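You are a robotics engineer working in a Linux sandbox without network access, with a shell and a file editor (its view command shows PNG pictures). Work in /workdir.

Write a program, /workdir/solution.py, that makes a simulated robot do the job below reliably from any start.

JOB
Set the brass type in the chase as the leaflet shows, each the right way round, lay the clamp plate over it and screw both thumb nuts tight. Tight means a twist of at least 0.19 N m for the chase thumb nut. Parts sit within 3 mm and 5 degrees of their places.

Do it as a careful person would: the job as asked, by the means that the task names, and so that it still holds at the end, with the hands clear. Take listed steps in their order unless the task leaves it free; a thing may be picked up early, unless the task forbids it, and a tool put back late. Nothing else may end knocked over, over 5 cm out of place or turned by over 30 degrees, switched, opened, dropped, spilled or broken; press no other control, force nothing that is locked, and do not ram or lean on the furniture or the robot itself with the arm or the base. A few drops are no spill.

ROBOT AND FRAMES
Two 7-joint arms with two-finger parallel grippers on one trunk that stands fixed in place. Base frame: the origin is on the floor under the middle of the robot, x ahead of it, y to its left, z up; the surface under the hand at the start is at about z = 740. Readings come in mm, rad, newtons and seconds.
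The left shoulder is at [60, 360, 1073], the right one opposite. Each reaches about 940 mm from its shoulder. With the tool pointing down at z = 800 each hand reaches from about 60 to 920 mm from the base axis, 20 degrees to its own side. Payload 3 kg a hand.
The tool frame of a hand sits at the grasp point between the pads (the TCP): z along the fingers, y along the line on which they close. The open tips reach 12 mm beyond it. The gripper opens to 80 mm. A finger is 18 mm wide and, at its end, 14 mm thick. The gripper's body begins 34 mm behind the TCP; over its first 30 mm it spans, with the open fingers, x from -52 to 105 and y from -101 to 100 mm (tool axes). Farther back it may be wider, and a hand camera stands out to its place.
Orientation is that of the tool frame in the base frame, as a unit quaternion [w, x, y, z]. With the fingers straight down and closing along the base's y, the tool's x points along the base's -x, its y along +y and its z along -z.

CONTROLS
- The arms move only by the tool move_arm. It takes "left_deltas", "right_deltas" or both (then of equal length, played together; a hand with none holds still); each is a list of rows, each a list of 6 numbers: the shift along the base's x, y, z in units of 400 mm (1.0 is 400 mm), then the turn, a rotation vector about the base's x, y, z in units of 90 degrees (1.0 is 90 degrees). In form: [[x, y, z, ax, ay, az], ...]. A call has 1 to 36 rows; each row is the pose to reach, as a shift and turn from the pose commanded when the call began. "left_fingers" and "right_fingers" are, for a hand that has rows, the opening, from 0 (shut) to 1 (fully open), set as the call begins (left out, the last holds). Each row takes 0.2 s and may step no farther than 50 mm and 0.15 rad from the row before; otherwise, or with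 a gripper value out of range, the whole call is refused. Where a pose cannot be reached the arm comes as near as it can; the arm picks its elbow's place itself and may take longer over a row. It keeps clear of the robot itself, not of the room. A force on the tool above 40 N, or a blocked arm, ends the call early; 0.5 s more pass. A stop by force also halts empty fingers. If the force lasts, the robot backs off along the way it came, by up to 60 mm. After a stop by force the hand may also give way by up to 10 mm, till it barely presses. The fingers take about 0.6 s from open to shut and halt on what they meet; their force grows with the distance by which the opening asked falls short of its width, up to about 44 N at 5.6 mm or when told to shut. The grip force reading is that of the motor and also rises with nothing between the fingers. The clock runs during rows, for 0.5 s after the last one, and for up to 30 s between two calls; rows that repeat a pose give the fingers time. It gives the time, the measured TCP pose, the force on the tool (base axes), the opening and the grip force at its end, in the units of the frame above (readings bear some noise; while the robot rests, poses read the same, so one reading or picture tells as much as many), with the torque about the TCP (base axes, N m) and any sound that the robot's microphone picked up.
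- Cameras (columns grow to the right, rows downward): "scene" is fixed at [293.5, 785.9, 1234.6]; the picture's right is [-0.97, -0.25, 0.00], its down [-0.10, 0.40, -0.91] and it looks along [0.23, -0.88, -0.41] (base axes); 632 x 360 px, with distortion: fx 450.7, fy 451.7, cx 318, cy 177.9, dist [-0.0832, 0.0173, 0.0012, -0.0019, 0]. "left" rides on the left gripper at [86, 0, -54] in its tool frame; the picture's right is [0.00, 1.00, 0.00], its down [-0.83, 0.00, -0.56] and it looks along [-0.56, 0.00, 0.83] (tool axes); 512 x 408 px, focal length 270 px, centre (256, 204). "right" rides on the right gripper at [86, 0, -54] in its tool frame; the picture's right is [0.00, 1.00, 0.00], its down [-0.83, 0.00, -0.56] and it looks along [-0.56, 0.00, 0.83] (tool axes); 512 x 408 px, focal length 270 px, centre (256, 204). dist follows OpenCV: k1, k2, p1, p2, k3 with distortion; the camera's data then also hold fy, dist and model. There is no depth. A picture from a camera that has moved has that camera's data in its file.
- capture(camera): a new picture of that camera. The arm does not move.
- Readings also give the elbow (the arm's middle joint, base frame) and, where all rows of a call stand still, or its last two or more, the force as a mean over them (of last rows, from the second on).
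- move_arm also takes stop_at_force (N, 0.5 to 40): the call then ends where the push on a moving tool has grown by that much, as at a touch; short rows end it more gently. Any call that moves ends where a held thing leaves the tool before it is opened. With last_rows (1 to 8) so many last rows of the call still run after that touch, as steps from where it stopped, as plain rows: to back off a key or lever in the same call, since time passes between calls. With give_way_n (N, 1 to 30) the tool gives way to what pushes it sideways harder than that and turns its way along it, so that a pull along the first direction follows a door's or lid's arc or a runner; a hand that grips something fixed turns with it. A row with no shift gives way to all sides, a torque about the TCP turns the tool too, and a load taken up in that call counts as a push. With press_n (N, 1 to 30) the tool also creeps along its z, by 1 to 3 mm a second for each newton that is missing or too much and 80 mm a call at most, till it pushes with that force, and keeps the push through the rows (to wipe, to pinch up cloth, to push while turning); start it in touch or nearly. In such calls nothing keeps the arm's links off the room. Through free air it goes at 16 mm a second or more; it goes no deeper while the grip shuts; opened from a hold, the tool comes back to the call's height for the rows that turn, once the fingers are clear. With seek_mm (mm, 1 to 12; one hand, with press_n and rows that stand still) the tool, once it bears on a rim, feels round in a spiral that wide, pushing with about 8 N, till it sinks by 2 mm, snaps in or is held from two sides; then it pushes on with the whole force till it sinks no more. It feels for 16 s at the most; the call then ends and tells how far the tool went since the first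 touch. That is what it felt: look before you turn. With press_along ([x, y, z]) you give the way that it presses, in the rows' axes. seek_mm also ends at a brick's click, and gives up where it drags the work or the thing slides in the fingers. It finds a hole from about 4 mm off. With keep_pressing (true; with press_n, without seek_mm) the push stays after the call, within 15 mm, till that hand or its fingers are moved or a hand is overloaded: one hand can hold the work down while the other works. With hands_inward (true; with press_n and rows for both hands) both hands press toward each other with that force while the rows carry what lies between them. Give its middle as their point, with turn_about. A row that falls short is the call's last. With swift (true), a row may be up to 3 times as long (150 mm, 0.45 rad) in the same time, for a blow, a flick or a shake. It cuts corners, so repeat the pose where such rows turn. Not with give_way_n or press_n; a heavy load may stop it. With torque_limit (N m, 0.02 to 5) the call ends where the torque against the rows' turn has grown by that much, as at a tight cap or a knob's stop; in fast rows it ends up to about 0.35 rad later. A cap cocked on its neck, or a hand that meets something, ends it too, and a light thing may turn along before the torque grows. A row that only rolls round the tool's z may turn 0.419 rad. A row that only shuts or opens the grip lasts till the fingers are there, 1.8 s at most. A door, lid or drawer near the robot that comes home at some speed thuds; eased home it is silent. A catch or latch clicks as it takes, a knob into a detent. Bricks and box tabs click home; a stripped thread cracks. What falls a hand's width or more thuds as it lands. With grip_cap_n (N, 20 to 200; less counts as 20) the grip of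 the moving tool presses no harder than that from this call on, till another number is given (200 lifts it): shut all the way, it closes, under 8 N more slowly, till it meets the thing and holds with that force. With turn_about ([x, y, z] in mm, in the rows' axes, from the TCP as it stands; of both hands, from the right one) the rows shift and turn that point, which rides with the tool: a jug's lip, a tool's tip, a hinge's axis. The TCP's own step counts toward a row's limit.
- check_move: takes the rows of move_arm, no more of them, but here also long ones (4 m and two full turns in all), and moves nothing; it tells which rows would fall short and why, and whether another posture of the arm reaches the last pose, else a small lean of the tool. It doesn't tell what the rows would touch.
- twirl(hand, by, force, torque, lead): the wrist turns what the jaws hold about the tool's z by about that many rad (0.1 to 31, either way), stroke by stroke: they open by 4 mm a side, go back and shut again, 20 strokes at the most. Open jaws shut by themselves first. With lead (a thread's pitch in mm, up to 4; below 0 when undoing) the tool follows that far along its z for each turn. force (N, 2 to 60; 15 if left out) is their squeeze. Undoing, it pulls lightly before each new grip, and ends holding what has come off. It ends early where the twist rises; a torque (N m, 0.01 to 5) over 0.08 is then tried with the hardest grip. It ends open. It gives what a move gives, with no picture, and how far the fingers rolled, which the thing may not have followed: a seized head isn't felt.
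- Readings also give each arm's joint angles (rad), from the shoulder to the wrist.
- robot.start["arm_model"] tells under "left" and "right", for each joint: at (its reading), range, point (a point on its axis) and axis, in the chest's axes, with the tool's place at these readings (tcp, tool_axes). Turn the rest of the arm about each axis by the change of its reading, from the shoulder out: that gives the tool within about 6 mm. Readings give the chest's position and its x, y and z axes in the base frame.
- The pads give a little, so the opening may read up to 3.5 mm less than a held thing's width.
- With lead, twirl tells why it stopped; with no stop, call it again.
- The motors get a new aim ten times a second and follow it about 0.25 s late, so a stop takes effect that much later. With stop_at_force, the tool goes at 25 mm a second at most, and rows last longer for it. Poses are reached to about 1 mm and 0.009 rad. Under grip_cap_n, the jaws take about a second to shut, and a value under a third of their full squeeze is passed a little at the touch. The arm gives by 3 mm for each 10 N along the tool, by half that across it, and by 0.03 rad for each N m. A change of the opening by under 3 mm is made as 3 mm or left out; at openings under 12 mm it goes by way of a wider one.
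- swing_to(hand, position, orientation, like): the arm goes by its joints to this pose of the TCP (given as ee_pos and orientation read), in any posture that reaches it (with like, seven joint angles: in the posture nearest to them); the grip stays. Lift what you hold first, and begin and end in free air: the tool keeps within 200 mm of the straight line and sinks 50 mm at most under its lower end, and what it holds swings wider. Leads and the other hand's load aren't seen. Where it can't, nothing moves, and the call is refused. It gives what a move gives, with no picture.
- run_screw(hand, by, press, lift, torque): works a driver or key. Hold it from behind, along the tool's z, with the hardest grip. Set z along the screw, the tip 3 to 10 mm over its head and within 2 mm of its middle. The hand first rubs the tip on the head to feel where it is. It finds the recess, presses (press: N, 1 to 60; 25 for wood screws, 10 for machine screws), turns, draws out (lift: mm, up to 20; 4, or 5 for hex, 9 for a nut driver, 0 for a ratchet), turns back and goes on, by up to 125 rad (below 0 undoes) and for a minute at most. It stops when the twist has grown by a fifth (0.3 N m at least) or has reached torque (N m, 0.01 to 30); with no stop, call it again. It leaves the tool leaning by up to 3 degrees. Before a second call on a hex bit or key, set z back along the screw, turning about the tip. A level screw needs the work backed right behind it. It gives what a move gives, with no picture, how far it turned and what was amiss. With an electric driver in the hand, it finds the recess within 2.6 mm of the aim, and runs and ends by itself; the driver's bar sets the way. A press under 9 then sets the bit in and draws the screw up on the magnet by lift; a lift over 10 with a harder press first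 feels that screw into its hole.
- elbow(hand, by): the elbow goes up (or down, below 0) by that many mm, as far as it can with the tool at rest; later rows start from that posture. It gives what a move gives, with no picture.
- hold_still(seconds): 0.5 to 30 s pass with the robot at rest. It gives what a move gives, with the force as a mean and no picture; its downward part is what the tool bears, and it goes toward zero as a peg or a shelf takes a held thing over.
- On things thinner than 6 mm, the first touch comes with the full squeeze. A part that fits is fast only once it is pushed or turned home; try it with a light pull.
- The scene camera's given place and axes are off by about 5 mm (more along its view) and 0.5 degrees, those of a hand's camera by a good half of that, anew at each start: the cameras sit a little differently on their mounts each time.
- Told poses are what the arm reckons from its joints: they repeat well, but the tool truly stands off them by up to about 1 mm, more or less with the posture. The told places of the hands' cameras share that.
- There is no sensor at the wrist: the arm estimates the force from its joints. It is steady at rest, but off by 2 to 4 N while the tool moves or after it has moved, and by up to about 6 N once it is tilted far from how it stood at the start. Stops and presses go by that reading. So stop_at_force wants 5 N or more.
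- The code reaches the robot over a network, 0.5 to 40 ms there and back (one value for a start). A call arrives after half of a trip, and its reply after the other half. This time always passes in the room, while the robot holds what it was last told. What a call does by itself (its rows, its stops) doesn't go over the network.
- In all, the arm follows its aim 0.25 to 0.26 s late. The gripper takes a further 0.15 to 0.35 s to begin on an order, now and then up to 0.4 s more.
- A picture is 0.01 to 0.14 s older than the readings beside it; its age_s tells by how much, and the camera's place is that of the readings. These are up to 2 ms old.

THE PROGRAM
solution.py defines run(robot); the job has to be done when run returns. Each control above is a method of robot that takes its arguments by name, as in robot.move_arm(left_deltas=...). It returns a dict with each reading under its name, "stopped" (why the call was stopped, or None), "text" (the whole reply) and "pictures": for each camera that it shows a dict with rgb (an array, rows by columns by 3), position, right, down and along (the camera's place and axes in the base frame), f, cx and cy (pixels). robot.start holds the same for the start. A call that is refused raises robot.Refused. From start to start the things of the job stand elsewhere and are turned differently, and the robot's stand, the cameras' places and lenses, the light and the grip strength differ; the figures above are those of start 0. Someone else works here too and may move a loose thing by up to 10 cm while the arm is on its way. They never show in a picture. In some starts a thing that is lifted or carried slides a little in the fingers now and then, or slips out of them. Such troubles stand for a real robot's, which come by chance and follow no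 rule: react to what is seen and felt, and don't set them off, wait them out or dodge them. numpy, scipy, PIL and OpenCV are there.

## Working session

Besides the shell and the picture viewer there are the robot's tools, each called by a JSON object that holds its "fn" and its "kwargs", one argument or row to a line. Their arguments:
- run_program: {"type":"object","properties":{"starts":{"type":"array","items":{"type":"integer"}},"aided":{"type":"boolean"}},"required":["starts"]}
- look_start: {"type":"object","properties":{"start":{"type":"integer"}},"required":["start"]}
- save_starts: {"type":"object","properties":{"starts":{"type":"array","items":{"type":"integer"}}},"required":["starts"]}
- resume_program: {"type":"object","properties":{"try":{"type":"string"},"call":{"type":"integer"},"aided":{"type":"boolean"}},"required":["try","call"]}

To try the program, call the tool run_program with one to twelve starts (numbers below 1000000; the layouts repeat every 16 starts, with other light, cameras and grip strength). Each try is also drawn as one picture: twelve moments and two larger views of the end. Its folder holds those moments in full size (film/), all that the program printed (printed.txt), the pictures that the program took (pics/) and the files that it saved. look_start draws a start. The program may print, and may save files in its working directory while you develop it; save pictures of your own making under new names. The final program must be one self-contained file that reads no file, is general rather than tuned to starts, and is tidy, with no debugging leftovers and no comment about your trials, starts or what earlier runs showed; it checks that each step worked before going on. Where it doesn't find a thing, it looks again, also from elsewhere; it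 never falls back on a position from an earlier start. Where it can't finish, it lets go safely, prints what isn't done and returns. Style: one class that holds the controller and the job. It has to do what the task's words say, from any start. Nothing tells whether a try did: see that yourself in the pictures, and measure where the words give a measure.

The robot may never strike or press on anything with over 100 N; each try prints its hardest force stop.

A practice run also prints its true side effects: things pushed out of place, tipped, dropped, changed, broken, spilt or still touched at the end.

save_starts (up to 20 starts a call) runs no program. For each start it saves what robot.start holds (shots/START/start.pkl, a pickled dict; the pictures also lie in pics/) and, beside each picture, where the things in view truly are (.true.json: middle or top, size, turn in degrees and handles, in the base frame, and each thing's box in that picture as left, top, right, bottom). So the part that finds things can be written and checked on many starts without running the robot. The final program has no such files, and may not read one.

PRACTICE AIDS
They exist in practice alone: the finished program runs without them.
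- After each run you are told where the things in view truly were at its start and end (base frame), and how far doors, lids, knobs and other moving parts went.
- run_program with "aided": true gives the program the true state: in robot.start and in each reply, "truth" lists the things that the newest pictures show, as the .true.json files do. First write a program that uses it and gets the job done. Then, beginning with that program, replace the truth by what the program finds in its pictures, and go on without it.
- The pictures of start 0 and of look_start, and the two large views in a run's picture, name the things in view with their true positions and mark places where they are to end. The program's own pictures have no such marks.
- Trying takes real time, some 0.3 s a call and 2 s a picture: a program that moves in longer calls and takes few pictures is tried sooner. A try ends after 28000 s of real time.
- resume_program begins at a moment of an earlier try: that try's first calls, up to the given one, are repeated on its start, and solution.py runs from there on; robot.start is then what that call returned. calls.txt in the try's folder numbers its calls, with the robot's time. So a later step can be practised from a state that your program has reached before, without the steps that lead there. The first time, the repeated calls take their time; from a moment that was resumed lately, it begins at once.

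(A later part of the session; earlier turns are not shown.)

View /workdir/dev/o.png

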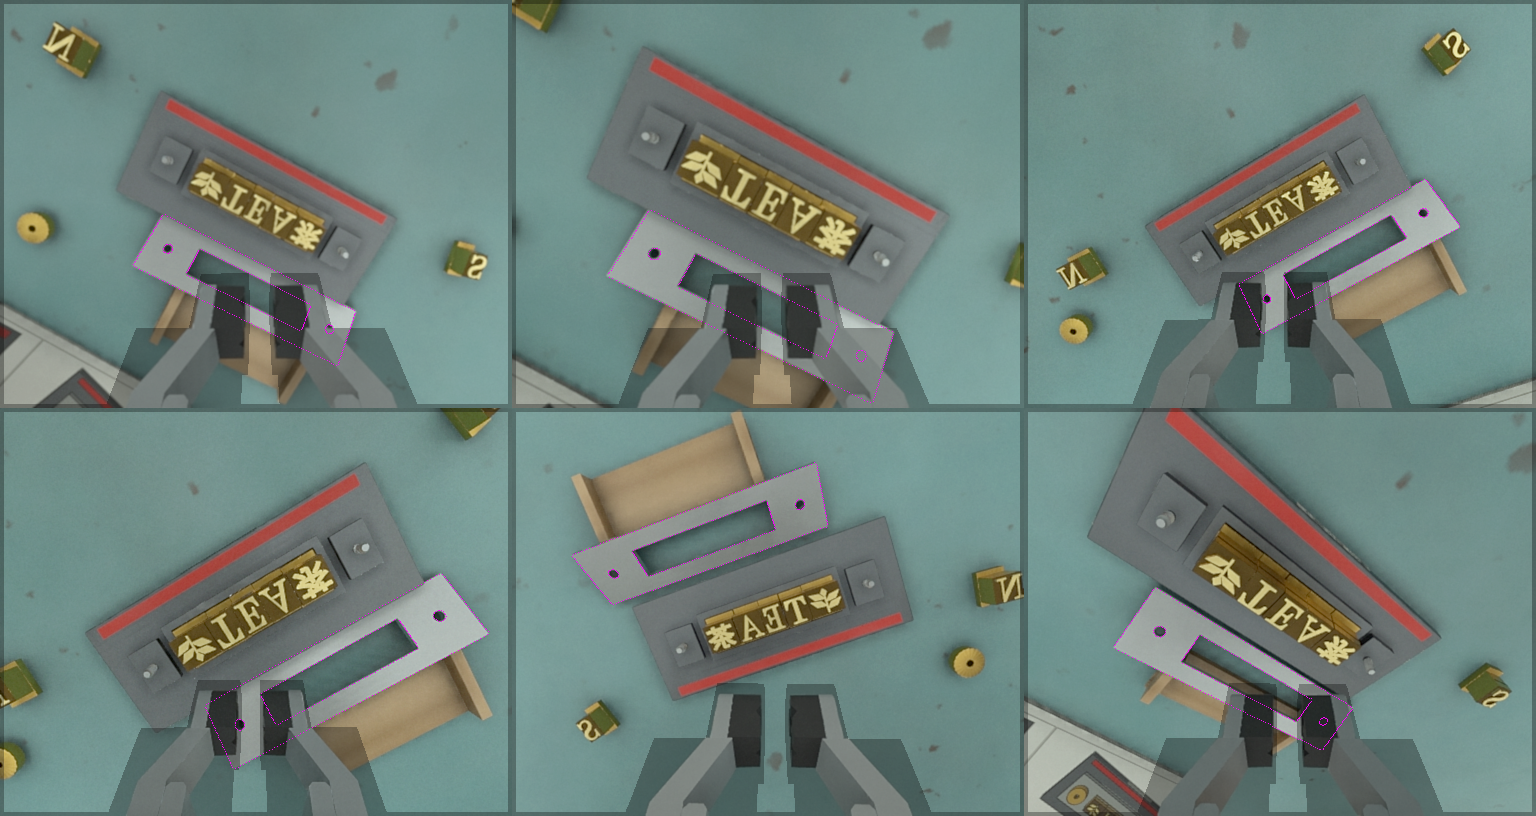

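```bash
cd /workdir && wc -l src/*.py && cat src/a_head.py
```

```text
   65 src/a_head.py
  538 src/b_vision.py
  909 src/c_job.py
  122 src/d_debug.py
 1634 total
"""Set the brass type in the chase, lay the clamp plate over it and screw both thumb nuts tight.

Lengths are in mm, angles in rad, and poses are 4 x 4 matrices. A part's frame lies in the middle
of its underside, with x along the row of type, y away from the chase's red stripe and z up.
"""
from functools import partial
from itertools import islice, product
from types import SimpleNamespace

import cv2
import numpy as np
from numpy.linalg import inv, norm
from scipy.spatial import KDTree
from scipy.spatial.transform import Rotation

# The parts. ROW is the leaflet's order, from the chase's +x end on, with every face upright.
ROW = ("sprig", "T", "E", "A", "tea")
WIDTH = {"sprig": 25.8, "T": 18.8, "E": 16.8, "A": 20.8, "tea": 23.8, "N": 22.4, "S": 15.0}
FACE = 23.1  # height of a piece of type
FLOOR, WALL, POCKET = 10.0, 14.5, 54.6  # the chase's pocket: floor, top of its wall, half length
SEAT, STUD, STUD_TIP = 15.8, 78.0, 29.0  # underside of the clamped plate; place and top of a stud
LEAD = 1.0  # of the studs' thread
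TIGHT = 0.19  # N m
TABLE = 740.0  # roughly; each hand measures it on the chase

# The faces of the type as seen from above: outlines in tenths of a mm, parted by ";".
GLYPHS = {
    "sprig": """
        -110,72 -111,69 -75,22 -7,14 -5,-24 -8,-26 -36,6 -107,18 -112,17 -112,14 -76,-34 -8,-41 -6,-44
        -6,-89 -4,-92 6,-91 7,-67 10,-64 73,-58 77,-56 112,-13 112,-8 107,-6 41,-16 33,-19 8,-47 7,-13
        10,-10 77,-2 109,39 112,47 70,43 36,37 11,8 8,7 8,36 23,57 24,65 5,92 -4,91 -24,65 -24,60 -6,37
        -7,30 -10,31 -37,62""",
    "T": """
        -72,93 -75,87 -78,31 -74,27 -68,27 -63,30 -54,54 -40,72 -22,78 -18,78 -16,74 -16,-67 -23,-76
        -48,-80 -52,-85 -50,-91 -46,-94 50,-93 52,-88 50,-80 24,-76 19,-73 16,-67 16,75 18,78 24,78
        42,72 54,56 64,30 74,27 78,31 74,91 70,94""",
    "E": """
        -54,92 -58,42 -54,38 -46,38 -40,59 -29,74 -8,80 14,80 16,78 17,11 15,8 -4,7 -11,10 -20,18 -24,40
        -33,40 -36,35 -34,-38 -30,-40 -25,-38 -21,-22 -12,-8 0,-6 15,-6 17,-10 16,-64 13,-76 8,-79
        -11,-80 -30,-76 -40,-70 -48,-58 -56,-29 -66,-27 -68,-37 -64,-92 66,-92 68,-89 66,-82 47,-76
        42,-66 41,22 43,70 50,78 66,81 68,84 68,91 31,94""",
    "A": """
        6,43 12,35 28,-10 28,-14 24,-16 -11,-16 -15,-13 ; -6,93 -13,80 -65,-68 -72,-77 -86,-80 -89,-85
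        -88,-91 -84,-94 -18,-94 -14,-90 -14,-82 -17,-80 -30,-77 -34,-71 -33,-61 -22,-34 -18,-31 31,-31
        36,-34 40,-45 43,-65 38,-74 21,-81 20,-91 24,-93 85,-93 89,-88 88,-80 72,-74 59,-57 6,89 2,94""",
    "tea": """
        16,7 20,8 38,-6 29,-8 18,-6 15,-2 ; -14,6 -14,-2 -18,-6 -37,-7 -42,-4 -22,9 -18,10 ; 98,71 92,75
        58,75 54,80 54,90 49,94 28,92 25,88 25,78 22,75 -19,75 -22,78 -23,89 -26,93 -48,94 -52,90 -53,78
        -56,75 -94,74 -98,70 -98,55 -95,50 -56,50 -53,46 -50,34 -41,30 -54,20 -97,5 -104,0 -103,-6
        -92,-19 -88,-21 -76,-20 -70,-31 -54,-34 -57,-38 -86,-63 -90,-68 -88,-76 -75,-86 -68,-85 -50,-68
        -23,-48 -21,-44 -22,-34 -19,-33 -14,-38 -15,-78 -10,-87 0,-93 31,-94 36,-87 40,-74 36,-70 19,-68
        15,-64 15,-36 21,-32 26,-34 28,-45 36,-56 62,-80 72,-86 80,-86 86,-82 94,-74 92,-66 66,-46
        58,-34 62,-32 72,-32 78,-21 88,-22 93,-20 102,-9 103,-2 97,3 56,18 45,26 42,30 54,34 54,44 58,49
        90,48 98,50 100,56""",
    "N": """
        -95,91 -95,81 -77,78 -66,70 -66,-88 -64,-92 -50,-93 -43,-84 49,68 53,64 52,-67 44,-75 21,-78
        18,-81 18,-88 23,-92 95,-89 96,-82 94,-78 72,-74 68,-70 66,-64 66,66 68,72 74,78 94,80 96,84
        94,92 29,92 -49,-35 -53,-32 -53,65 -51,72 -46,77 -27,80 -25,84 -25,90 -29,94 -86,93""",
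    "S": """
        -50,92 -52,89 -52,44 -49,33 -42,33 -38,35 -30,59 -22,70 -2,79 12,79 22,74 29,64 30,49 27,39
        19,29 0,19 -34,5 -52,-12 -60,-32 -58,-58 -52,-72 -38,-86 -16,-94 12,-93 37,-84 42,-85 49,-93
        56,-92 60,-88 59,-28 55,-23 50,-23 44,-26 42,-42 36,-58 26,-70 14,-77 -8,-79 -16,-76 -26,-67
        -32,-54 -30,-39 -22,-27 -6,-16 30,-1 38,4 48,17 56,37 55,56 50,71 39,84 30,90 18,94 -8,93 -30,84
        -36,85 -42,92""",
}
```

```bash
cd /workdir && sed -n 1,420p src/c_job.py
```

```text
# --------------------------------------------------------------------------------------- job

HANDS = {"right": 1, "left": -1}  # the way to which each wrist's range of turn lies
DOWN = upright()
STROKE = np.radians(36)  # a nut is turned this far to either side, so the fingers miss the type
CARRY = 42.0  # height of a carried thing's underside
TIP_RANGE = np.radians([-48, 30])  # how far the hand can be pitched with its fingers at the table
ENDS = [(-STUD, 0, 0), (STUD, 0, 0)]
NUDGES = [(0, 0), (0, 0.5), (0, -0.5), (0.8, 0), (-0.8, 0), (0.6, 0.9), (0.6, -0.9), (1.5, 0), (-1.5, 0)]


def kind_of(name):
    return name.split()[0]


def slot(kind):
    """Where a piece goes in the chase, so that the row stands in the middle of the pocket."""
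    widths, k = [WIDTH[other] + 0.15 for other in ROW], ROW.index(kind)
    return flat((sum(widths[k + 1:]) - sum(widths[:k])) / 2, 0, FLOOR)


def grasps(kind):
    """The ways to hold a kind of thing; those that are plain can take it to its place."""
    def way(cost, plain, width, opening, tips, x=0.0, y=0.0, yaw=0, pitch=0, spin=0):
        yaw, pitch, spin = np.radians([yaw, pitch, spin])
        tool = upright(x, y, tips + 4 + 7 * abs(np.sin(pitch)), yaw, pitch) @ flat(z=-8)
        return SimpleNamespace(cost=cost + 20 * abs(pitch), plain=plain, width=width,
                               opening=opening, tool=tool, spin=flat(yaw=spin))

    leans = (0, -10, 10, -18, 18, -25, -31, -37, -43)
    if kind == "nut":
        return [way(8 - slack / 2, pitch == 0, 26, 26 + slack, 2.5, 0, 0, yaw, pitch, spin)
                for slack, (yaw, pitch), spin
                in product((14, 7), [(180, 0), *product([0], leans)], range(0, 360, 10))]
    if kind == "plate":
        return [way(abs(x) / 4 + abs(y) / 2 + tips + 2, True, 48, 62 + 1.5 * abs(y), tips, x, y,
                    yaw, pitch, spin)
                for tips, x, y, yaw, pitch, spin in product(
                    (-2, 1.5), (0, -22, 22, -44, 44), (0, -6, 6, -12, 12), (0, 180),
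                    (0, -8, 8, -15, 15), (0, 180))]
    return [way(tips - slack / 2 + (yaw % 180) / 30, pitch == yaw % 180 == 0, width, width + slack,
                tips, -2 * (yaw % 180 == 0), 0, yaw, pitch)
            for slack, tips, yaw, pitch in product((13, 7), (8.5, 12.5), (0, 90, 180, 270), leans)
            for width in [WIDTH[kind] if yaw % 180 else 22]]


def rescues(kind, T):
    """The ways to hold a piece of brass that lies anyhow at T, and how well each then rights it."""
    height = BOXES[kind][-1][5]
    holds = [(pose((0, 0, height / 2), (np.pi / 2, 0, 0)), height, 150)]  # this only gets it out
    if kind == "nut":
        holds += [(hold, 26, 0) for hold in all_round(flat(z=7), 10, 180)]
    else:
        holds += [(flat(z=14.5), 22, 0), (flat(z=12, yaw=np.pi / 2), WIDTH[kind], 0),
                  (flat(z=2.5), 30, 30)]
    pitches = np.radians(np.arange(-180, 180, 8 if kind == "nut" else 4))
    for (hold, width, cost), yaw, pitch in product(holds, (0, np.pi), pitches):
        square = hold @ upright(yaw=yaw, pitch=pitch)
        lean = tilt_of(T @ square @ DOWN)
        if lean > 0.9:
            continue
        cost += 6 * lean + max(15, np.degrees(abs(pitch - np.clip(pitch, *TIP_RANGE))))
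        for depth, roll, slack in product((5, 2, 0, -2), (0, -10, 10, -20, 20), (14, 8)):
            tool, skewed = (square @ pose(turn=(turn, 0, 0)) @ flat(z=depth - 12)
                            for turn in (0, np.radians(roll)))
            pads = carry(skewed, corners((-9, 9, -15, 15, -20, 12)))
            rise = max(0, 7.5 - pads[:, 2].min()) if width == 22 else 0  # to stay off the foot
            if rise < 5:
                yield SimpleNamespace(
                    cost=cost + 0.7 * abs(roll) + 2 * (rise - depth) - slack / 2,
                    pitch=pitch, width=width, opening=width + slack + abs(roll) / 3,
                    tool=raised(tool, rise), at=T @ raised(skewed, rise))


class Typesetter:
    """Finds the parts with the hand cameras and assembles the chase, one hand at a time."""

    def __init__(self, robot):
        self.robot = robot
        self.state = robot.start  # the latest readings
        self.hand = "right"  # the hand at work; the other one is parked
        chest = np.array(robot.start["chest position"])
        self.shoulder = {hand: chest + (60, -360 * side, 0) for hand, side in HANDS.items()}
        self.fix = {hand: np.eye(4) for hand in HANDS}  # how each camera sits off its told place
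        self.offset = {hand: np.zeros(3) for hand in HANDS}  # from told tool to the camera's frame
        self.lag = np.eye(4)  # from the measured pose of the tool to the commanded one
        self.chases = {}  # the chase as each hand measures it
        self.things = {}  # name -> pose
        self.scores = {}  # name -> how well it was seen
        self.lost = {}  # kind -> where it was last
        self.placed = {}  # name -> pose in the chase
        self.held, self.in_hand = None, None  # name and pose in the tool frame
        self.nuts_seen = 0
        self.tight = set()  # the studs whose nuts are tight

    # ---- moving

    @property
    def chase(self):
        return self.chases[self.hand]

    @property
    def table(self):
        return self.chase[2, 3] if self.hand in self.chases else TABLE

    @property
    def tool(self):
        w, *xyz = self.reading("orientation")
        return pose(self.reading("ee_pos") + self.offset[self.hand],
                    Rotation.from_quat([*xyz, w]).as_rotvec())

    @property
    def commanded(self):
        return self.tool @ self.lag

    def reading(self, name):
        return self.state[f"{self.hand}_{name}"]

    def wrist(self, hand, T):
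        """The yaw in the middle of the wrist's range at T, and how far T is turned from it."""
        x, y, _ = T[:3, 3] - self.shoulder[hand]
        middle = np.arctan2(y, x) + HANDS[hand] * np.pi / 4
        return middle, wrap(yaw_of(T) - middle)

    def strain(self, hand, T):
        """0 for a pose that the arm reaches with ease, 1 and more at and past its limits."""
        x, y, z = carry(inv(T), self.shoulder[hand])
        stretch = np.hypot(np.hypot(x, y) - 88, z + 210)
        return max(0, (stretch - 660) / 55, (abs(self.wrist(hand, T)[1]) - 2.1) / 0.6)

    def route(self, stations, step=40.0, turn=0.14):
        """The poses that lead through the stations, turning the way that the wrist can go."""
        places = []
        for T in stations:
            yaw = sum(self.wrist(self.hand, T))
            places.append(np.r_[T[:3, 3], yaw, turn_of(flat(yaw=-yaw) @ T @ DOWN)])
        poses = []
        for a, b in zip(places, places[1:]):
            d = b - a
            n = int(max(norm(d[:3]) / step, (abs(d[3]) + norm(d[4:])) / turn)) + 1
            poses += [flat(*p[:4]) @ pose(turn=p[4:]) @ DOWN for p in np.linspace(a, b, n + 1)[1:]]
        return poses

    def rows(self, poses):
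        start, rows, last = self.commanded, [], np.zeros(3)
        for T in poses:
            turn = turn_of(T @ inv(start))
            if norm(last) > 1.5 and turn @ last < 0:  # past half a turn
                turn *= 1 - 2 * np.pi / norm(turn)
            rows.append(np.r_[(T[:3, 3] - start[:3, 3]) / 400, turn / (np.pi / 2)].tolist())
            last = turn
        return rows

    def move(self, *stations, step=40.0, turn=0.14, **stop):
        """Move the tool through the stations. Tells whether the stop asked for ended the move."""
        poses = self.route([self.commanded, *stations], step, turn)
        for k in range(0, len(poses), 20):
            rows = self.rows(poses[k:k + 20])
            rows += rows[-1:] * (2 if k + 20 >= len(poses) else 0)
            self.state = self.robot.move_arm(**{f"{self.hand}_deltas": rows}, **stop)
            self.reckon(poses[k:k + 20][-1])
            if self.held and self.reading("gripper_width") < 8:
                raise RuntimeError(f"the {kind_of(self.held)} slipped out of the fingers")
            if self.state["stopped"]:
                if stop:
                    return True
                raise RuntimeError(self.state["stopped"])
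        if norm(self.tool[:3, 3] - poses[-1][:3, 3]) > 8:
            raise RuntimeError(f"the {self.hand} arm fell short")
        return False

    def reckon(self, goal):
        """The joints move in small steps, so a miss is only half made up for by the next move."""
        miss = inv(self.tool) @ goal
        shift, turn = miss[:3, 3], turn_of(miss)
        arrived = norm(shift) < 4 and not self.state["stopped"]
        self.lag = pose(shift * (0.5, 0.5, 1) * arrived, turn * (norm(turn) < 0.011))

    def lift(self, by, step=8.0):
        self.move(raised(self.commanded, by), step=step)

    def feel(self, goal, step=4.0):
        """Move slowly, and stop at a touch."""
        return self.move(goal, step=step, stop_at_force=7)

    def grip(self, opening, cap=200):
        self.state = self.robot.move_arm(grip_cap_n=cap, **{
            f"{self.hand}_deltas": [[0.0] * 6], f"{self.hand}_fingers": min(opening / 80, 1.0)})
        return self.reading("gripper_width")

    def can_follow(self, stations):
        rows = self.rows(self.route([self.commanded, *stations], step=300, turn=1.2))
        reply = self.robot.check_move(**{f"{self.hand}_deltas": rows})
        return "every row is in reach" in reply["text"]

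    def obstacles(self, but=None):
        return np.vstack([np.zeros((0, 3))] + [carry(T, TOPS[kind_of(name)])
                                               for name, T in self.things.items()
                                               if name not in (but, self.held)])

    def room(self, T, opening, points):
        """The gap between the hand at T and these points; 0 where it would graze the table."""
        boxes = fingers(opening) + PALM
        if min(carry(T, corners(box))[:, 2].min() for box in boxes) < self.table + 1:
            return 0.0
        return gap(T, boxes, points)

    def aloft(self, T):
        """The tool pose T, raised till the hand and what it holds pass over the parts."""
        low = lowest(T @ self.in_hand, kind_of(self.held)) if self.held else T[2, 3] - 30
        return raised(T, max(0, self.table + CARRY - low))

    def safe_way(self, start, goal):
        """Stations from start to goal: clear of the leaflet and, with brass, round other parts."""
        a, b = self.aloft(start), self.aloft(goal)
        points, opening = self.obstacles(), self.reading("gripper_width")
        ways = [[a, b]] + [[a, flat(-back) @ a, flat(-back) @ b, b] for back in (60, 120, 180)]
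        if self.held and self.held != "plate":
            detours = [flat(r * np.cos(angle), r * np.sin(angle)) @ T for T, r, angle
                       in product((a, b), (70, 140), np.arange(12) * np.pi / 6)]
            ways += [[a, T, b] for T in detours if self.strain(self.hand, T) < 0.5]
            tree = KDTree(points[:, :2])

            def risk(P, Q):
                under = tree.query(np.linspace(P[:2, 3], Q[:2, 3], 40))[0] < 24
                return 10 + apart(P, Q) * (1 + 4 * under.mean())

            ways.sort(key=lambda way: sum(map(risk, way, way[1:])))
        wanted = min(12, *(self.room(T, opening, points) - 1 for T in (a, b)))
        clear = (way for way in ways
                 if all(self.room(T, opening, points) >= wanted for T in self.route(way)))
        return next(clear, ways[0]) + [goal]

    def travel(self, goal):
        self.move(*self.safe_way(self.tool, goal), step=30.0 if self.held else 45.0)

    def park(self):
        start = self.tool
        home = upright(400, -430 * HANDS[self.hand], self.table + 260)
        self.move(*self.safe_way(start, raised(home, -120))[:-1], home, step=45.0)
        self.raise_elbow()

    def raise_elbow(self):
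        self.state = self.robot.elbow(hand=self.hand, by=300)

    def use(self, hand):
        if hand != self.hand:
            self.park()
            self.hand, self.lag = hand, np.eye(4)

    # ---- looking

    def look(self):
        picture = self.robot.capture(camera=self.hand)["pictures"][self.hand]
        view = make_view(picture, self.reading("gripper_width"), self.fix[self.hand])
        self.offset[self.hand] = (view.told @ inv(MOUNT))[:3, 3] - self.reading("ee_pos")
        view.hand = self.hand
        return view

    def aim(self, hand, point, distance, yaw, pitch):
        """The tool pose from which the camera faces a point; yaw counts from the arm's line."""
        x, y, _ = point - self.shoulder[hand]
        eye = upright(*point, np.arctan2(y, x) + HANDS[hand] * np.radians(yaw), np.radians(pitch))
        eye[:3, :3] = eye[:3, :3] @ MOUNT[:3, :3]
        return eye @ flat(z=-distance) @ inv(MOUNT)

    def look_at(self, point, distance):
        """A view of the point with whichever hand gets there, or None."""
        points = self.obstacles()
        near = sorted(HANDS, key=lambda hand: norm(point - self.shoulder[hand])
                      - 80 * (hand == self.hand))
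        for (yaw, pitch), hand in product([(0, -25), (170, -25), (0, -10), (0, 5), (0, 20)], near):
            T = self.aim(hand, point, distance, yaw, pitch)
            if self.strain(hand, T) < 0.8 and self.room(T, 80, points) > 20:
                self.use(hand)
                if self.can_follow(self.safe_way(self.tool, T)):
                    self.travel(T)
                    return self.look()
        return None

    def circle(self, point, distance):
        """Views of a point from all round, as far as the hand at work gets there."""
        points = self.obstacles()
        for yaw, pitch in ((0, -25), (-70, 0), (0, 20), (75, 0), (165, -25)):
            T = self.aim(self.hand, point, distance, yaw, pitch)
            if (self.strain(self.hand, T) < 1 and self.room(T, 80, points) > 10
                    and self.can_follow(self.safe_way(self.tool, T))):
                self.travel(T)
                yield self.look()

    def hide(self, view, names, margin=1.0):
        """The view with these things masked out."""
        for name in set(names) & set(self.things):
            if name == "leaflet":
                view = without(view, self.things[name] @ SHEET, [PAGE], 8)
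            else:
                view = without(view, self.things[name], BOXES[kind_of(name)], margin)
        return view

    def survey(self):
        """Find the chase from high up, calibrate both cameras on it, then find the rest."""
        views = []
        for self.hand in HANDS:
            views.append(self.look())
            self.park()
        posts = [(380, 230, -20), (620, 270, -12), (560, -30, 0), (430, -30, -10), (640, 60, 10)]
        for hand in ("left", "right"):
            self.use(hand)
            for k, (x, y, pitch) in enumerate(posts):
                if k < 3 or "chase" not in self.things:
                    eye = upright(x, -y * HANDS[hand], TABLE + 335, 0, np.radians(pitch))
                    self.move(eye @ pose(-MOUNT[:3, 3]), step=45.0)
                    views.append(self.look())
                    self.seek_chase(views[-1])
        if "chase" not in self.things:
            raise RuntimeError("the chase was not found")
        for view in views:
            self.seek_leaflet(view)
        for hand in ("right", "left"):
            self.use(hand)
            views += self.calibrate_hand()
        self.scores.pop("leaflet", None)
        for view in views:
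            view.eye = view.told @ self.fix[view.hand]
            self.seek_leaflet(view)
        for view in views:
            self.scan(view, enough=0.76)

    def note(self, name, T, score):
        """Keep a sighting if it is the best so far, or if the thing has plainly been moved."""
        shifted = name in self.things and apart(T, self.things[name]) > 15 and score > 0.88
        if shifted or score > self.scores.get(name, 0):
            self.things[name], self.scores[name] = T, score

    def forget(self, name):
        self.lost[kind_of(name)] = self.things.pop(name)
        self.scores.pop(name, None)
        self.placed.pop(name, None)

    def seek_chase(self, view):
        for stripe in red_stripes(view, TABLE + FLOOR, 200):
            T, score = fit(view, "base", stripe @ flat(0, 38, -FLOOR), (6, 6, 3, 0, 0, 0.04),
                           (8, 4, 2, 1.5))
            if score > 0.85 and in_sight(view, T):
                self.note("chase", T, score)

    def seek_leaflet(self, view):
        for stripe in red_stripes(view, self.table + SHEET[2, 3], 155):
            T, score = fit(view, "leaflet", raised(stripe, -SHEET[2, 3]), (6, 6, 0.5, 0, 0, 0.03),
                           (10, 6, 3, 2))
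            if score > 0.75 and in_sight(view, T @ SHEET @ flat(y=30)):
                self.note("leaflet", T, score)

    def calibrate_hand(self):
        for distance in (165, 200):
            views = list(self.circle(self.things["chase"][:3, 3], distance))
            fix, chase, score = calibrate(views, self.things["chase"]) if views[2:] else (0, 0, 0)
            if score > 0.7:
                self.fix[self.hand], self.chases[self.hand] = fix, chase
                self.things["chase"] = chase
                return views
        raise RuntimeError(f"the {self.hand} camera could not be calibrated on the chase")

    def scan(self, view, enough=0.85):
        """Note the loose parts that this view shows."""
        view, table = self.hide(view, ["leaflet", *self.placed]), self.chases[view.hand][2, 3]
        raised_parts = np.vstack([carry(T, TOPS[name])[:, :2] for name, T in self.things.items()
                                  if name in ("chase", "rest", "plate")])
        for x, y in brass_spots(view, table + 13):
            kind, T, score = name_brass(view, flat(x, y, table))
            # What fell may stand on something, and one picture doesn't tell its height.
            if score < enough or kind in self.lost and norm(raised_parts - T[:2, 3], axis=1).min() < 20:
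                continue
            if kind == "nut":
                known = [name for name in self.loose("nut") if apart(T, self.things[name]) < 20]
                if known or kind not in self.lost:  # nor does it tell which way up a nut fell
                    self.note(known[0] if known else self.new_nut(), T, score)
            elif kind not in self.placed:
                self.note(kind, T, score)
        if self.scores.get("plate", 0) < 0.93 and "plate" not in self.placed:
            T, score = find_plate(view, table)
            if score > 0.8 and all(in_sight(view, T @ flat(x)) for x in (-STUD, STUD)):
                self.note("plate", T, score)
                if "plate" not in self.lost:
                    self.things["rest"] = flat(*self.things["plate"][:2, 3], table,
                                               yaw_of(self.things["plate"]))

    def new_nut(self):
        self.nuts_seen += 1
        return f"nut {self.nuts_seen}"

    def loose(self, kind):
        return [name for name in self.things if kind_of(name) == kind and name not in self.placed]

    def missing(self, kind):
        return sum(kind_of(name) == kind for name in self.things) < (2 if kind == "nut" else 1)

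    def find(self, kind):
        """The names of the loose things of a kind; what is missing is sought and stood up."""
        for _ in range(8):
            if not self.missing(kind):
                return self.loose(kind)
            self.search(kind)
        raise LookupError(f"the {kind} cannot be stood up")

    def sweep(self, last):
        """Views of the table: of one place, from all round it, and then ever farther from it."""
        spots = grid(380, 800, -330, 450, 180, last[2]).reshape(-1, 3)
        yield self.look_at(last, 240)
        yield from self.circle(last, 200)
        for spot in sorted(spots, key=lambda spot: norm(spot - last)):
            yield self.look_at(spot, 240)

    def search(self, kind):
        """Look for a missing thing from where it was last, till it is seen or has been stood up."""
        last, tried = np.r_[self.lost.get(kind, self.chase)[:2, 3], self.table + 13], []
        for view in filter(None, self.sweep(last)):
            self.scan(view)
```

```bash
cd /workdir && sed -n 420,909p src/c_job.py
```

```text
            self.scan(view)
            if not self.missing(kind):
                return
            strays = brass_spots(self.hide_known(view), last[2]) if kind in SOLIDS else []
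            for stray in sorted((np.r_[p, last[2]] for p in strays), key=lambda p: norm(p - last)):
                if (norm(stray - view.eye[:3, 3]) < 300
                        and sum(norm(stray - other) < 20 for other in tried) < 2):
                    tried.append(stray)
                    if self.study(kind, stray):
                        return
        raise LookupError(f"the {kind} was not found")

    def hide_known(self, view):
        return self.hide(view, ["leaflet", *(name for name in self.things if kind_of(name) in SOLIDS)], 3)

    def study(self, kind, point):
        """Look at stray brass from all round, and right it if it is this kind of thing, fallen."""
        views = []
        for view in self.circle(point, 160):
            self.scan(view)
            views.append(view)
            if not self.missing(kind):
                return True
        if len(views) < 2:
            return False
        T, score = fit_fallen([self.hide_known(view) for view in views], kind, point)
        if score < 0.85:
            return False
        if kind == "nut" and tilt_of(T) < 0.2 and T[2, 3] < self.table + 4:
            self.note(self.new_nut(), flat(*T[:2, 3], self.table), score)
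        else:
            self.stand_up(kind, T)
        return True

    def refind(self, name, view):
        """Measure a thing anew from close by; it may have been moved since it was last seen."""
        kind, before = kind_of(name), self.things[name]
        turns = [before @ flat(yaw=yaw) for yaw in ((0,) if kind == "nut" else (0, -0.1, 0.1))]
        T, _ = match(view, kind, turns, 9)
        sigma = ((2, 2, 2, 0.02, 0.02, 0.08) if kind == "plate"
                 else (2, 2, 0.5, 0, 0, 0.08 * (kind != "nut")))
        T, score = fit(view, kind, T, sigma, REACHES[kind])
        if score < (0.8 if kind in WIDTH else 0.7):
            self.forget(name)
            self.scan(view)
            raise RuntimeError(f"the {kind} is not where it was")
        self.things[name], self.scores[name] = T, score

    def measure_chase(self, view):
        view = self.hide(view, self.placed)
        if self.held:
            view = without(view, self.tool @ self.in_hand, BOXES[kind_of(self.held)], 2)
        T, score = fit(view, "chase", self.chase, (1, 1, 0.3, 0, 0, 0.004), (4, 2, 1.5))
        if score > 0.6:
            self.shift_chase(T)
        return score

    def shift_chase(self, T):
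        """Note the chase and its contents at T; the other hand keeps its own measure if it agrees."""
        for hand, old in self.chases.items():
            if hand == self.hand or norm((carry(old, ENDS) - carry(T, ENDS))[:, :2], axis=1).max() > 3:
                self.chases[hand] = raised(T, (old[2, 3] - T[2, 3]) * (hand != self.hand))
        self.things.update({name: T @ place for name, place in self.placed.items()}, chase=T)

    def find_chase(self):
        """Make sure of where the chase is; it lies loose on the table."""
        self.scores.pop("chase", None)
        for view in filter(None, self.sweep(self.chase[:3, 3])):
            self.seek_chase(view)
            if "chase" in self.scores:
                T = self.things["chase"]
                self.shift_chase(flat(*T[:2, 3], self.table, yaw_of(T)))
            if self.measure_chase(view) > 0.6 or "chase" in self.scores:
                return
        raise LookupError("the chase was not found")

    def measure_hold(self, view):
        """Measure how the held thing sits in the fingers, in which it may have slid."""
        kind, tool = kind_of(self.held), self.tool
        view = view if kind == "plate" else self.hide(view, set(self.placed) - {"plate"})
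        before, jaw = tool @ self.in_hand, abs(self.in_hand[1, :3]).round()
        sigma = (3, 3, 3, *((0.03 if kind == "plate" else 0.005) + 0.15 * jaw))
        fits = [fit(view, kind, before, sigma, REACHES[kind])]
        for pitch in np.radians([0, -8, 8, -16, 16, -26, 26]):
            if max(score for _, score in fits) > 0.78:
                break
            T, _ = match(view, kind, [tool @ pose(turn=(0, pitch, 0)) @ self.in_hand], 12)
            fits.append(fit(view, kind, T, sigma, REACHES[kind]))
        T, score = max(fits, key=lambda f: f[1])
        if score < 0.62:
            raise RuntimeError(f"cannot see how the {kind} sits in the fingers")
        change = inv(before @ middle_of(kind)) @ T @ middle_of(kind)
        if kind != "plate" and norm(change[:2, 3]) < 2 and tilt_of(change) < 0.035:
            # One picture tells depth and tilt less well than the grip did: take it as a plain slide.
            T, _ = fit(view, kind, before @ flat(z=change[2, 3]), (*2 * jaw[:2], 2, 0, 0, sigma[5]),
                       REACHES[kind])
        self.in_hand = inv(tool) @ T

    # ---- taking and putting down

    def delivers(self, hand, grasp, kind, goal):
        """How hard it is for the hand to bring a thing so held to its goal in the chase."""
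        swings = (-STROKE, 0, STROKE) if kind == "nut" else (0,)
        tools = [self.chases[hand] @ goal @ flat(yaw=yaw) @ grasp.tool for yaw in swings]
        return max(self.strain(hand, T) for T in tools) if grasp.plain else np.inf

    def options(self, name, goal):
        """All ways to take a thing, the best first; those that need no second grip lead."""
        kind, points, found = kind_of(name), self.obstacles(but=name), []
        for hand, grasp in product(HANDS, grasps(kind)):
            T = self.things[name] @ grasp.spin @ grasp.tool
            strains = self.strain(hand, T), self.delivers(hand, grasp, kind, goal)
            direct = strains[1] < 1
            if strains[0] < 1 and (direct or kind != "plate"):
                cost = (grasp.cost + 6 * strains[0] + (6 * strains[1] if direct else 40)
                        + norm(T[:3, 3] - self.shoulder[hand]) / 100
                        + abs(self.wrist(hand, T)[1]) / 2)
                found.append(SimpleNamespace(hand=hand, grasp=grasp, direct=direct, tool=T, cost=cost))
        roomy = []
        for option in sorted(found, key=lambda option: option.cost):
            if len(roomy) > 12 and option.cost > roomy[0].cost + 20:
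                break
            room = self.room(option.tool, option.grasp.opening, points)
            if room > 1.5:
                option.cost += 3 * max(0, 7 - room)
                roomy.append(option)
        return sorted(roomy, key=lambda option: option.cost)

    def free_spots(self, name, near):
        """Poses on the bare table for a thing, the nearest first."""
        points = np.vstack([self.obstacles(but=name), carry(self.chase, TOPS["chase"])])
        spots = grid(380, 740, -330, 330, 30, self.table).reshape(-1, 3)
        for spot in sorted(spots, key=lambda p: sum(norm(p - T[:3, 3]) for T in near)):
            if norm((points - spot)[:, :2], axis=1).min() > (115 if name == "plate" else 50):
                yield from all_round(flat(*spot), 30)

    def stopover(self, name, option, goal):
        """A place to put a thing down from which a plain grip takes it on to its goal."""
        kind, points = kind_of(name), self.obstacles(but=name)
        onward = [(hand, grasp) for hand, grasp in product(HANDS, grasps(kind))
                  if self.delivers(hand, grasp, kind, goal) < 0.9]
        for spot in self.free_spots(name, (option.tool, self.chase)):
            T = spot @ option.grasp.tool
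            if (self.strain(option.hand, T) < 0.4 and self.room(T, 50, points) > 8
                    and any(self.strain(hand, spot @ grasp.spin @ grasp.tool) < 0.2
                            for hand, grasp in onward)):
                return spot
        return None

    @staticmethod
    def round_trip(take, put):
        return [raised(take, 60), take, raised(take, 60), raised(put, 60), put]

    def fetch(self, kind, goal):
        """End with a thing of this kind held so that it can be brought to its goal."""
        for _ in range(3):
            choices = sorted(((option, name) for name in self.find(kind)
                              for option in self.options(name, goal)[:12]), key=lambda c: c[0].cost)
            for option, name in choices:
                self.use(option.hand)
                spot = self.chase @ goal if option.direct else self.stopover(name, option, goal)
                if spot is None:
                    continue
                if self.can_follow(self.round_trip(option.tool, spot @ option.grasp.tool)):
                    break
            else:
                raise RuntimeError(f"no hand can take the {kind}")
            self.pick(name, option.grasp)
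            if option.direct:
                return name
            self.put_down(spot)
        raise RuntimeError(f"found no grip that takes the {kind} to its place")

    def pick(self, name, grasp):
        self.grip(grasp.opening)
        self.things[name] = self.things[name] @ grasp.spin
        self.travel(raised(self.things[name] @ grasp.tool, 70))
        view = self.look()
        self.refind(name, view)
        seen = self.things[name]
        self.scan(view)
        self.things[name] = seen
        self.move(backed(seen @ grasp.tool, 26))
        self.refind(name, self.look())
        T = self.things[name] @ grasp.tool
        if self.room(T, grasp.opening, self.obstacles(but=name)) < 0.5:
            raise RuntimeError(f"there is no room for the fingers at the {kind_of(name)}")
        self.take(name, T, grasp.width)
        self.lift(15)
        self.measure_hold(self.look())

    def take(self, name, T, width):
        """Bring the open fingers down to T and close them on a thing of this width."""
        self.move(backed(T, 18))
        for _ in range(2):
            if not self.feel(T, step=5.0) or self.tool[2, 3] < T[2, 3] + 1.5:
                break
        else:
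            self.forget(name)
            raise RuntimeError(f"the fingers met something on the way to the {kind_of(name)}")
        if abs(self.grip(0) - width + 0.7) > 2:
            self.forget(name)
            raise RuntimeError(f"the fingers missed the {kind_of(name)}")
        self.held, self.in_hand = name, inv(self.tool) @ self.things[name]
        self.in_hand[1, 3] = 0

    def stand_up(self, kind, T):
        """Take brass that has fallen and put it on the bare table, turned as upright as it gets."""
        points = self.obstacles()
        choices = [(grasp.cost + 8 * strain + 4 * (hand != self.hand), hand, grasp)
                   for grasp in rescues(kind, T) for hand in HANDS
                   for strain in [self.strain(hand, grasp.at)] if strain < 1]
        self.things[kind], refusals = T, 0
        try:
            for _, hand, grasp in sorted(choices, key=lambda choice: choice[0]):
                if self.room(grasp.at, grasp.opening, points) < 1.5:
                    continue
                self.use(hand)
                spot = self.berth(kind, grasp)
                if spot is not None and self.can_follow(self.round_trip(grasp.at, spot @ grasp.tool)):
                    break
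                refusals += 1
                if refusals > 30:
                    raise LookupError(f"no hand can stand the {kind} up")
            else:
                raise LookupError(f"no hand can take the {kind} as it lies")
            self.grip(grasp.opening)
            self.travel(backed(grasp.at, 30))
            self.take(kind, grasp.at, grasp.width)
            self.in_hand = inv(grasp.tool)
            self.lift(15)
            self.travel(raised(spot, 12) @ grasp.tool)
            self.feel(raised(spot, -5) @ grasp.tool)
            self.release()
        finally:
            if kind in self.things and not self.held:
                self.forget(kind)

    def berth(self, kind, grasp):
        """The pose in which to put down a thing so held, at a spot with room to tip it further."""
        points = self.obstacles(but=kind)
        for pitch in np.linspace(np.clip(grasp.pitch, -0.9, 0.6), 0, 25):
            T = upright(pitch=pitch) @ inv(grasp.tool)
            T = flat(*-(T @ middle_of(kind))[:2, 3], -lowest(T, kind)) @ T
            if self.room(raised(T, self.table - 1) @ grasp.tool, grasp.opening, points[:0]):
                break
        for spot in self.free_spots(kind, (grasp.at, self.chase)):
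            tools = [spot @ T @ grasp.tool, *(spot @ upright(z=22, pitch=p) for p in TIP_RANGE)]
            if all(self.strain(self.hand, tool) < 0.3 and self.room(tool, 50, points) > 8
                   for tool in tools):
                return spot @ T
        return None

    def release(self):
        """Let go, no wider than needed, and lift the hand off."""
        name, self.held = self.held, None
        if name:
            self.things[name] = self.tool @ self.in_hand
        self.grip(self.reading("gripper_width") + 10)
        self.move(backed(self.commanded, 45), step=15.0)

    def put_down(self, spot):
        self.travel(raised(spot, CARRY) @ inv(self.in_hand))
        self.move(raised(spot, 15) @ inv(self.in_hand))
        self.measure_hold(self.look())
        self.feel(raised(spot, -3) @ inv(self.in_hand))
        name = self.held
        self.release()
        self.things[name] = spot

    def let_go(self):
        """After a mishap: put down what is held, and get the hand clear."""
        name = self.held
        if name and self.reading("gripper_width") > 8:
            try:
                grasp, points = inv(self.in_hand), self.obstacles()
                self.put_down(next(T for T in islice(self.free_spots(name, [self.tool]), 200)
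                                   if self.strain(self.hand, T @ grasp) < 0.5
                                   and self.room(T @ grasp, 60, points) > 5))
                return
            except (RuntimeError, StopIteration, self.robot.Refused):
                if self.held and self.reading("gripper_width") > 8:
                    self.feel(raised(self.tool, self.table + 13 - self.tool[2, 3]))
        if name or self.tool[2, 3] < self.table + 70:
            self.release()
        if name:
            self.forget(name)

    # ---- assembling

    def steer(self):
        view = self.look()
        self.measure_hold(view)
        if self.measure_chase(view) < 0.4 and self.held != "plate":  # the plate hides the chase
            raise RuntimeError("the chase is not where it was")

    def bring(self, T, z, step=4.0):
        """Ease the held thing to the pose T in the chase at height z. Tells of a touch."""
        return self.feel(self.chase @ raised(T, z - T[2, 3]) @ inv(self.in_hand), step)

    def held_pose(self):
        return inv(self.chase) @ self.tool @ self.in_hand

    def attempts(self, goal, edge, sidestep=0.0):
        """Lower the held thing to its goal past an edge at that height, nudged anew each time.

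        It comes down by sidestep short of its goal, and is moved there just above the edge.
        """
        self.travel(self.chase @ flat(-sidestep, 0, CARRY - goal[2, 3]) @ goal @ inv(self.in_hand))
        self.steer()
        for dx, dy in NUDGES:
            aim = flat(-dx * np.copysign(1, goal[0, 3]), dy) @ goal
            if tilt_of(self.chase @ aim @ inv(self.in_hand) @ DOWN) > 0.33:
                raise RuntimeError(f"the {kind_of(self.held)} has turned in the fingers")
            touched = self.bring(flat(-sidestep) @ aim, edge + 9, step=5.0)
            self.steer()
            if not (touched or any(self.bring(aim, edge + z) for z in (5, 2.5))):
                self.bring(aim, goal[2, 3] - 2, step=2.0)
                yield self.held_pose()
            self.lift(max(3, edge + 9 - self.held_pose()[2, 3]))
        raise RuntimeError(f"the {kind_of(self.held)} does not go into its place")

    def inspect(self, name, view, goal):
        """Tell whether a thing lies at its goal in the chase, and note it as placed."""
        kind = kind_of(name)
        self.placed[name], self.things[name] = goal, self.chase @ goal
        self.measure_chase(view)
        T = self.chase @ goal
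        if kind == "plate":
            T, score = fit(view, kind, T, (2, 2, 3, 0.03, 0.03, 0.03), REACHES[kind])
        else:
            T, _ = match(view, kind, [T], 4)
            T, score = fit(view, kind, T, (2, 2, 0, 0, 0, 0.05 * (kind != "nut")), REACHES[kind])
        off = inv(self.chase @ goal) @ T
        self.things[name], self.placed[name] = T, inv(self.chase) @ T
        down = kind != "plate" or carry(off, ENDS)[:, 2].max() < 1.8
        return score > 0.7 and down and norm(off[:3, 3]) < 2.5 and norm(turn_of(off)) < 0.06

    def review(self):
        """Check the row after a mishap, and give up on the pieces that are out of place."""
        doubtful = [kind for kind in ROW if kind in self.placed and "plate" not in self.placed]
        for view in self.circle((self.chase @ flat(z=30))[:3, 3], 160) if doubtful else []:
            doubtful = [kind for kind in doubtful if not self.inspect(kind, view, slot(kind))]
            if not doubtful:
                break
        for kind in doubtful:
            self.things[kind] = self.chase @ slot(kind)
            self.forget(kind)

    def set_type(self, kind):
        self.fetch(kind, slot(kind))
        for T in self.attempts(slot(kind), FLOOR + 5.5, sidestep=2.5 * (kind != ROW[0])):
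            if T[2, 3] < FLOOR + 2.2:
                break
        self.release()
        if not self.inspect(kind, self.look(), slot(kind)):
            raise RuntimeError(f"the {kind} does not seem to sit in its place")

    def lay_plate(self):
        sides = [self.placed[kind][1, 3] for kind in ROW]
        goal = flat(0, np.clip((max(sides) + min(sides)) / 2, -0.3, 0.3), SEAT)
        self.fetch("plate", goal)
        for T in self.attempts(goal, FLOOR + FACE):
            if T[2, 3] < SEAT + 3.8:
                break
        self.settle(goal)
        self.release()
        if not self.inspect("plate", self.look(), goal):
            self.forget("plate")
            raise RuntimeError("the plate does not lie flat on the chase")

    def settle(self, goal):
        """While the held plate hangs short of its seat, rub it to and fro under a light push."""
        for reach in (1.3, 1.6, 2.0):
            above = self.held_pose()[2, 3] - SEAT
            if above < 1.1:
                return
            shifts = [flat(x, y, 0, yaw / STUD) for way in reach * np.eye(3) for x, y, yaw in (way, -way)]
            self.move(*(self.chase @ raised(goal, above - 0.9) @ shift @ inv(self.in_hand)
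                        for shift in [flat(), *shifts, flat()]), step=0.8, turn=0.01)
            self.bring(goal, SEAT - 2, step=2.0)

    def fit_nut(self, stud):
        started = [name for name, T in self.placed.items() if apart(T, flat(stud)) < 8]
        name = started[0] if started else self.start_nut(stud)
        self.screw_down(name)
        self.nip_up(self.placed[name])
        self.release()
        if not self.inspect(name, self.look(), flat(stud, 0, SEAT + 6)):
            raise RuntimeError("the nut is not down on the plate")
        self.tight.add(stud)

    def start_nut(self, stud):
        """Set a nut on the stud and turn it till the thread has taken. Gives its name."""
        goal = flat(stud, 0, STUD_TIP - 1)
        name = self.fetch("nut", goal)
        for T in self.attempts(goal @ flat(yaw=STROKE), STUD_TIP):
            self.move(self.chase @ T @ flat(z=-0.7, yaw=-2 * STROKE) @ inv(self.in_hand))
            if self.holds_fast():
                break
        self.placed[name] = flat(*self.held_pose()[:3, 3])
        self.things[name], self.held = self.chase @ goal, None
        return name

    def holds_fast(self):
        """A light pull shows whether the thread has taken."""
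        before = self.tool[2, 3]
        self.lift(3.5, step=2.0)
        risen = self.tool[2, 3] - before
        self.lift(-2.8, step=2.0)
        return risen < 1.6

    def screw_down(self, name):
        """Turn the nut stroke by stroke, till the twist has twice been felt to be over tight."""
        nut, stops = self.placed[name], 0
        for stroke in range(44):
            self.begin_stroke(nut)
            # Past the length of the thread, it is the fingers that slip: ask less of them.
            self.state = self.robot.twirl(hand=self.hand, by=2 * STROKE, lead=LEAD, force=60,
                                          torque=TIGHT * (1.55 if stroke < 34 else 1.1))
            self.lag = np.eye(4)
            if self.reading("gripper_width") < 28:
                self.forget(name)
                raise RuntimeError("the nut is no longer on its stud")
            stops += "rose to the torque" in (self.state["stopped"] or "")
            if stops == 2:
                return
            nut[2, 3] = max(nut[2, 3] - LEAD * STROKE / np.pi, SEAT + 6)
        raise RuntimeError("the nut does not get tight")

    def nip_up(self, nut):
        """A stop may leave the nut a little short, so end with strokes in which the fingers slip."""
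        for _ in range(3):
            self.begin_stroke(nut)
            self.grip(0, cap=34)
            self.move(self.commanded @ flat(yaw=2 * STROKE))

    def begin_stroke(self, nut):
        """Bring the open fingers to the nut, turned back as far as they may go."""
        grasp = min((upright(z=14.5, yaw=yaw) for yaw in (0, np.pi)),
                    key=lambda T: abs(self.wrist(self.hand, self.chase @ nut @ T)[1]))
        start = self.chase @ nut @ flat(yaw=STROKE) @ grasp
        if not 31 < self.reading("gripper_width") < 42:
            self.grip(39)
        if norm(start[:3, 3] - self.tool[:3, 3]) > 8:
            self.travel(raised(start, 20))
        self.move(start)

    def steps_left(self):
        steps = [("the survey of the table", len(self.chases) == 2, self.survey)]
        steps += [(f"type {kind}", kind in self.placed, partial(self.set_type, kind)) for kind in ROW]
        steps += [("the clamp plate", "plate" in self.placed, self.lay_plate)]
        steps += [(f"the {side} nut", stud in self.tight, partial(self.fit_nut, stud))
                  for side, stud in (("right", STUD), ("left", -STUD))]
        return [(title, step) for title, done, step in steps if not done]

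    def work(self):
        """Take the steps in their order; after a mishap, first put things right."""
        for troubles in range(25):
            try:
                if troubles:
                    self.let_go()
                if troubles and len(self.chases) == 2:
                    self.find_chase()
                    for kind in list(self.lost):
                        self.find(kind)
                    self.review()
                while self.steps_left():
                    self.steps_left()[0][1]()
                return
            except (RuntimeError, self.robot.Refused) as trouble:
                print(f"At {self.steps_left()[0][0]}: {trouble}")

    def run(self):
        try:
            self.work()
        except LookupError as trouble:
            print(trouble)
        try:
            if self.steps_left():
                self.let_go()
            self.park()
        except (RuntimeError, self.robot.Refused) as trouble:
            print(trouble)
        left = ", ".join(title for title, _ in self.steps_left())
        print(f"Not done: {left}" if left else "The type is set, the plate is on, both nuts are tight.")


def run(robot):
    Typesetter(robot).run()
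```

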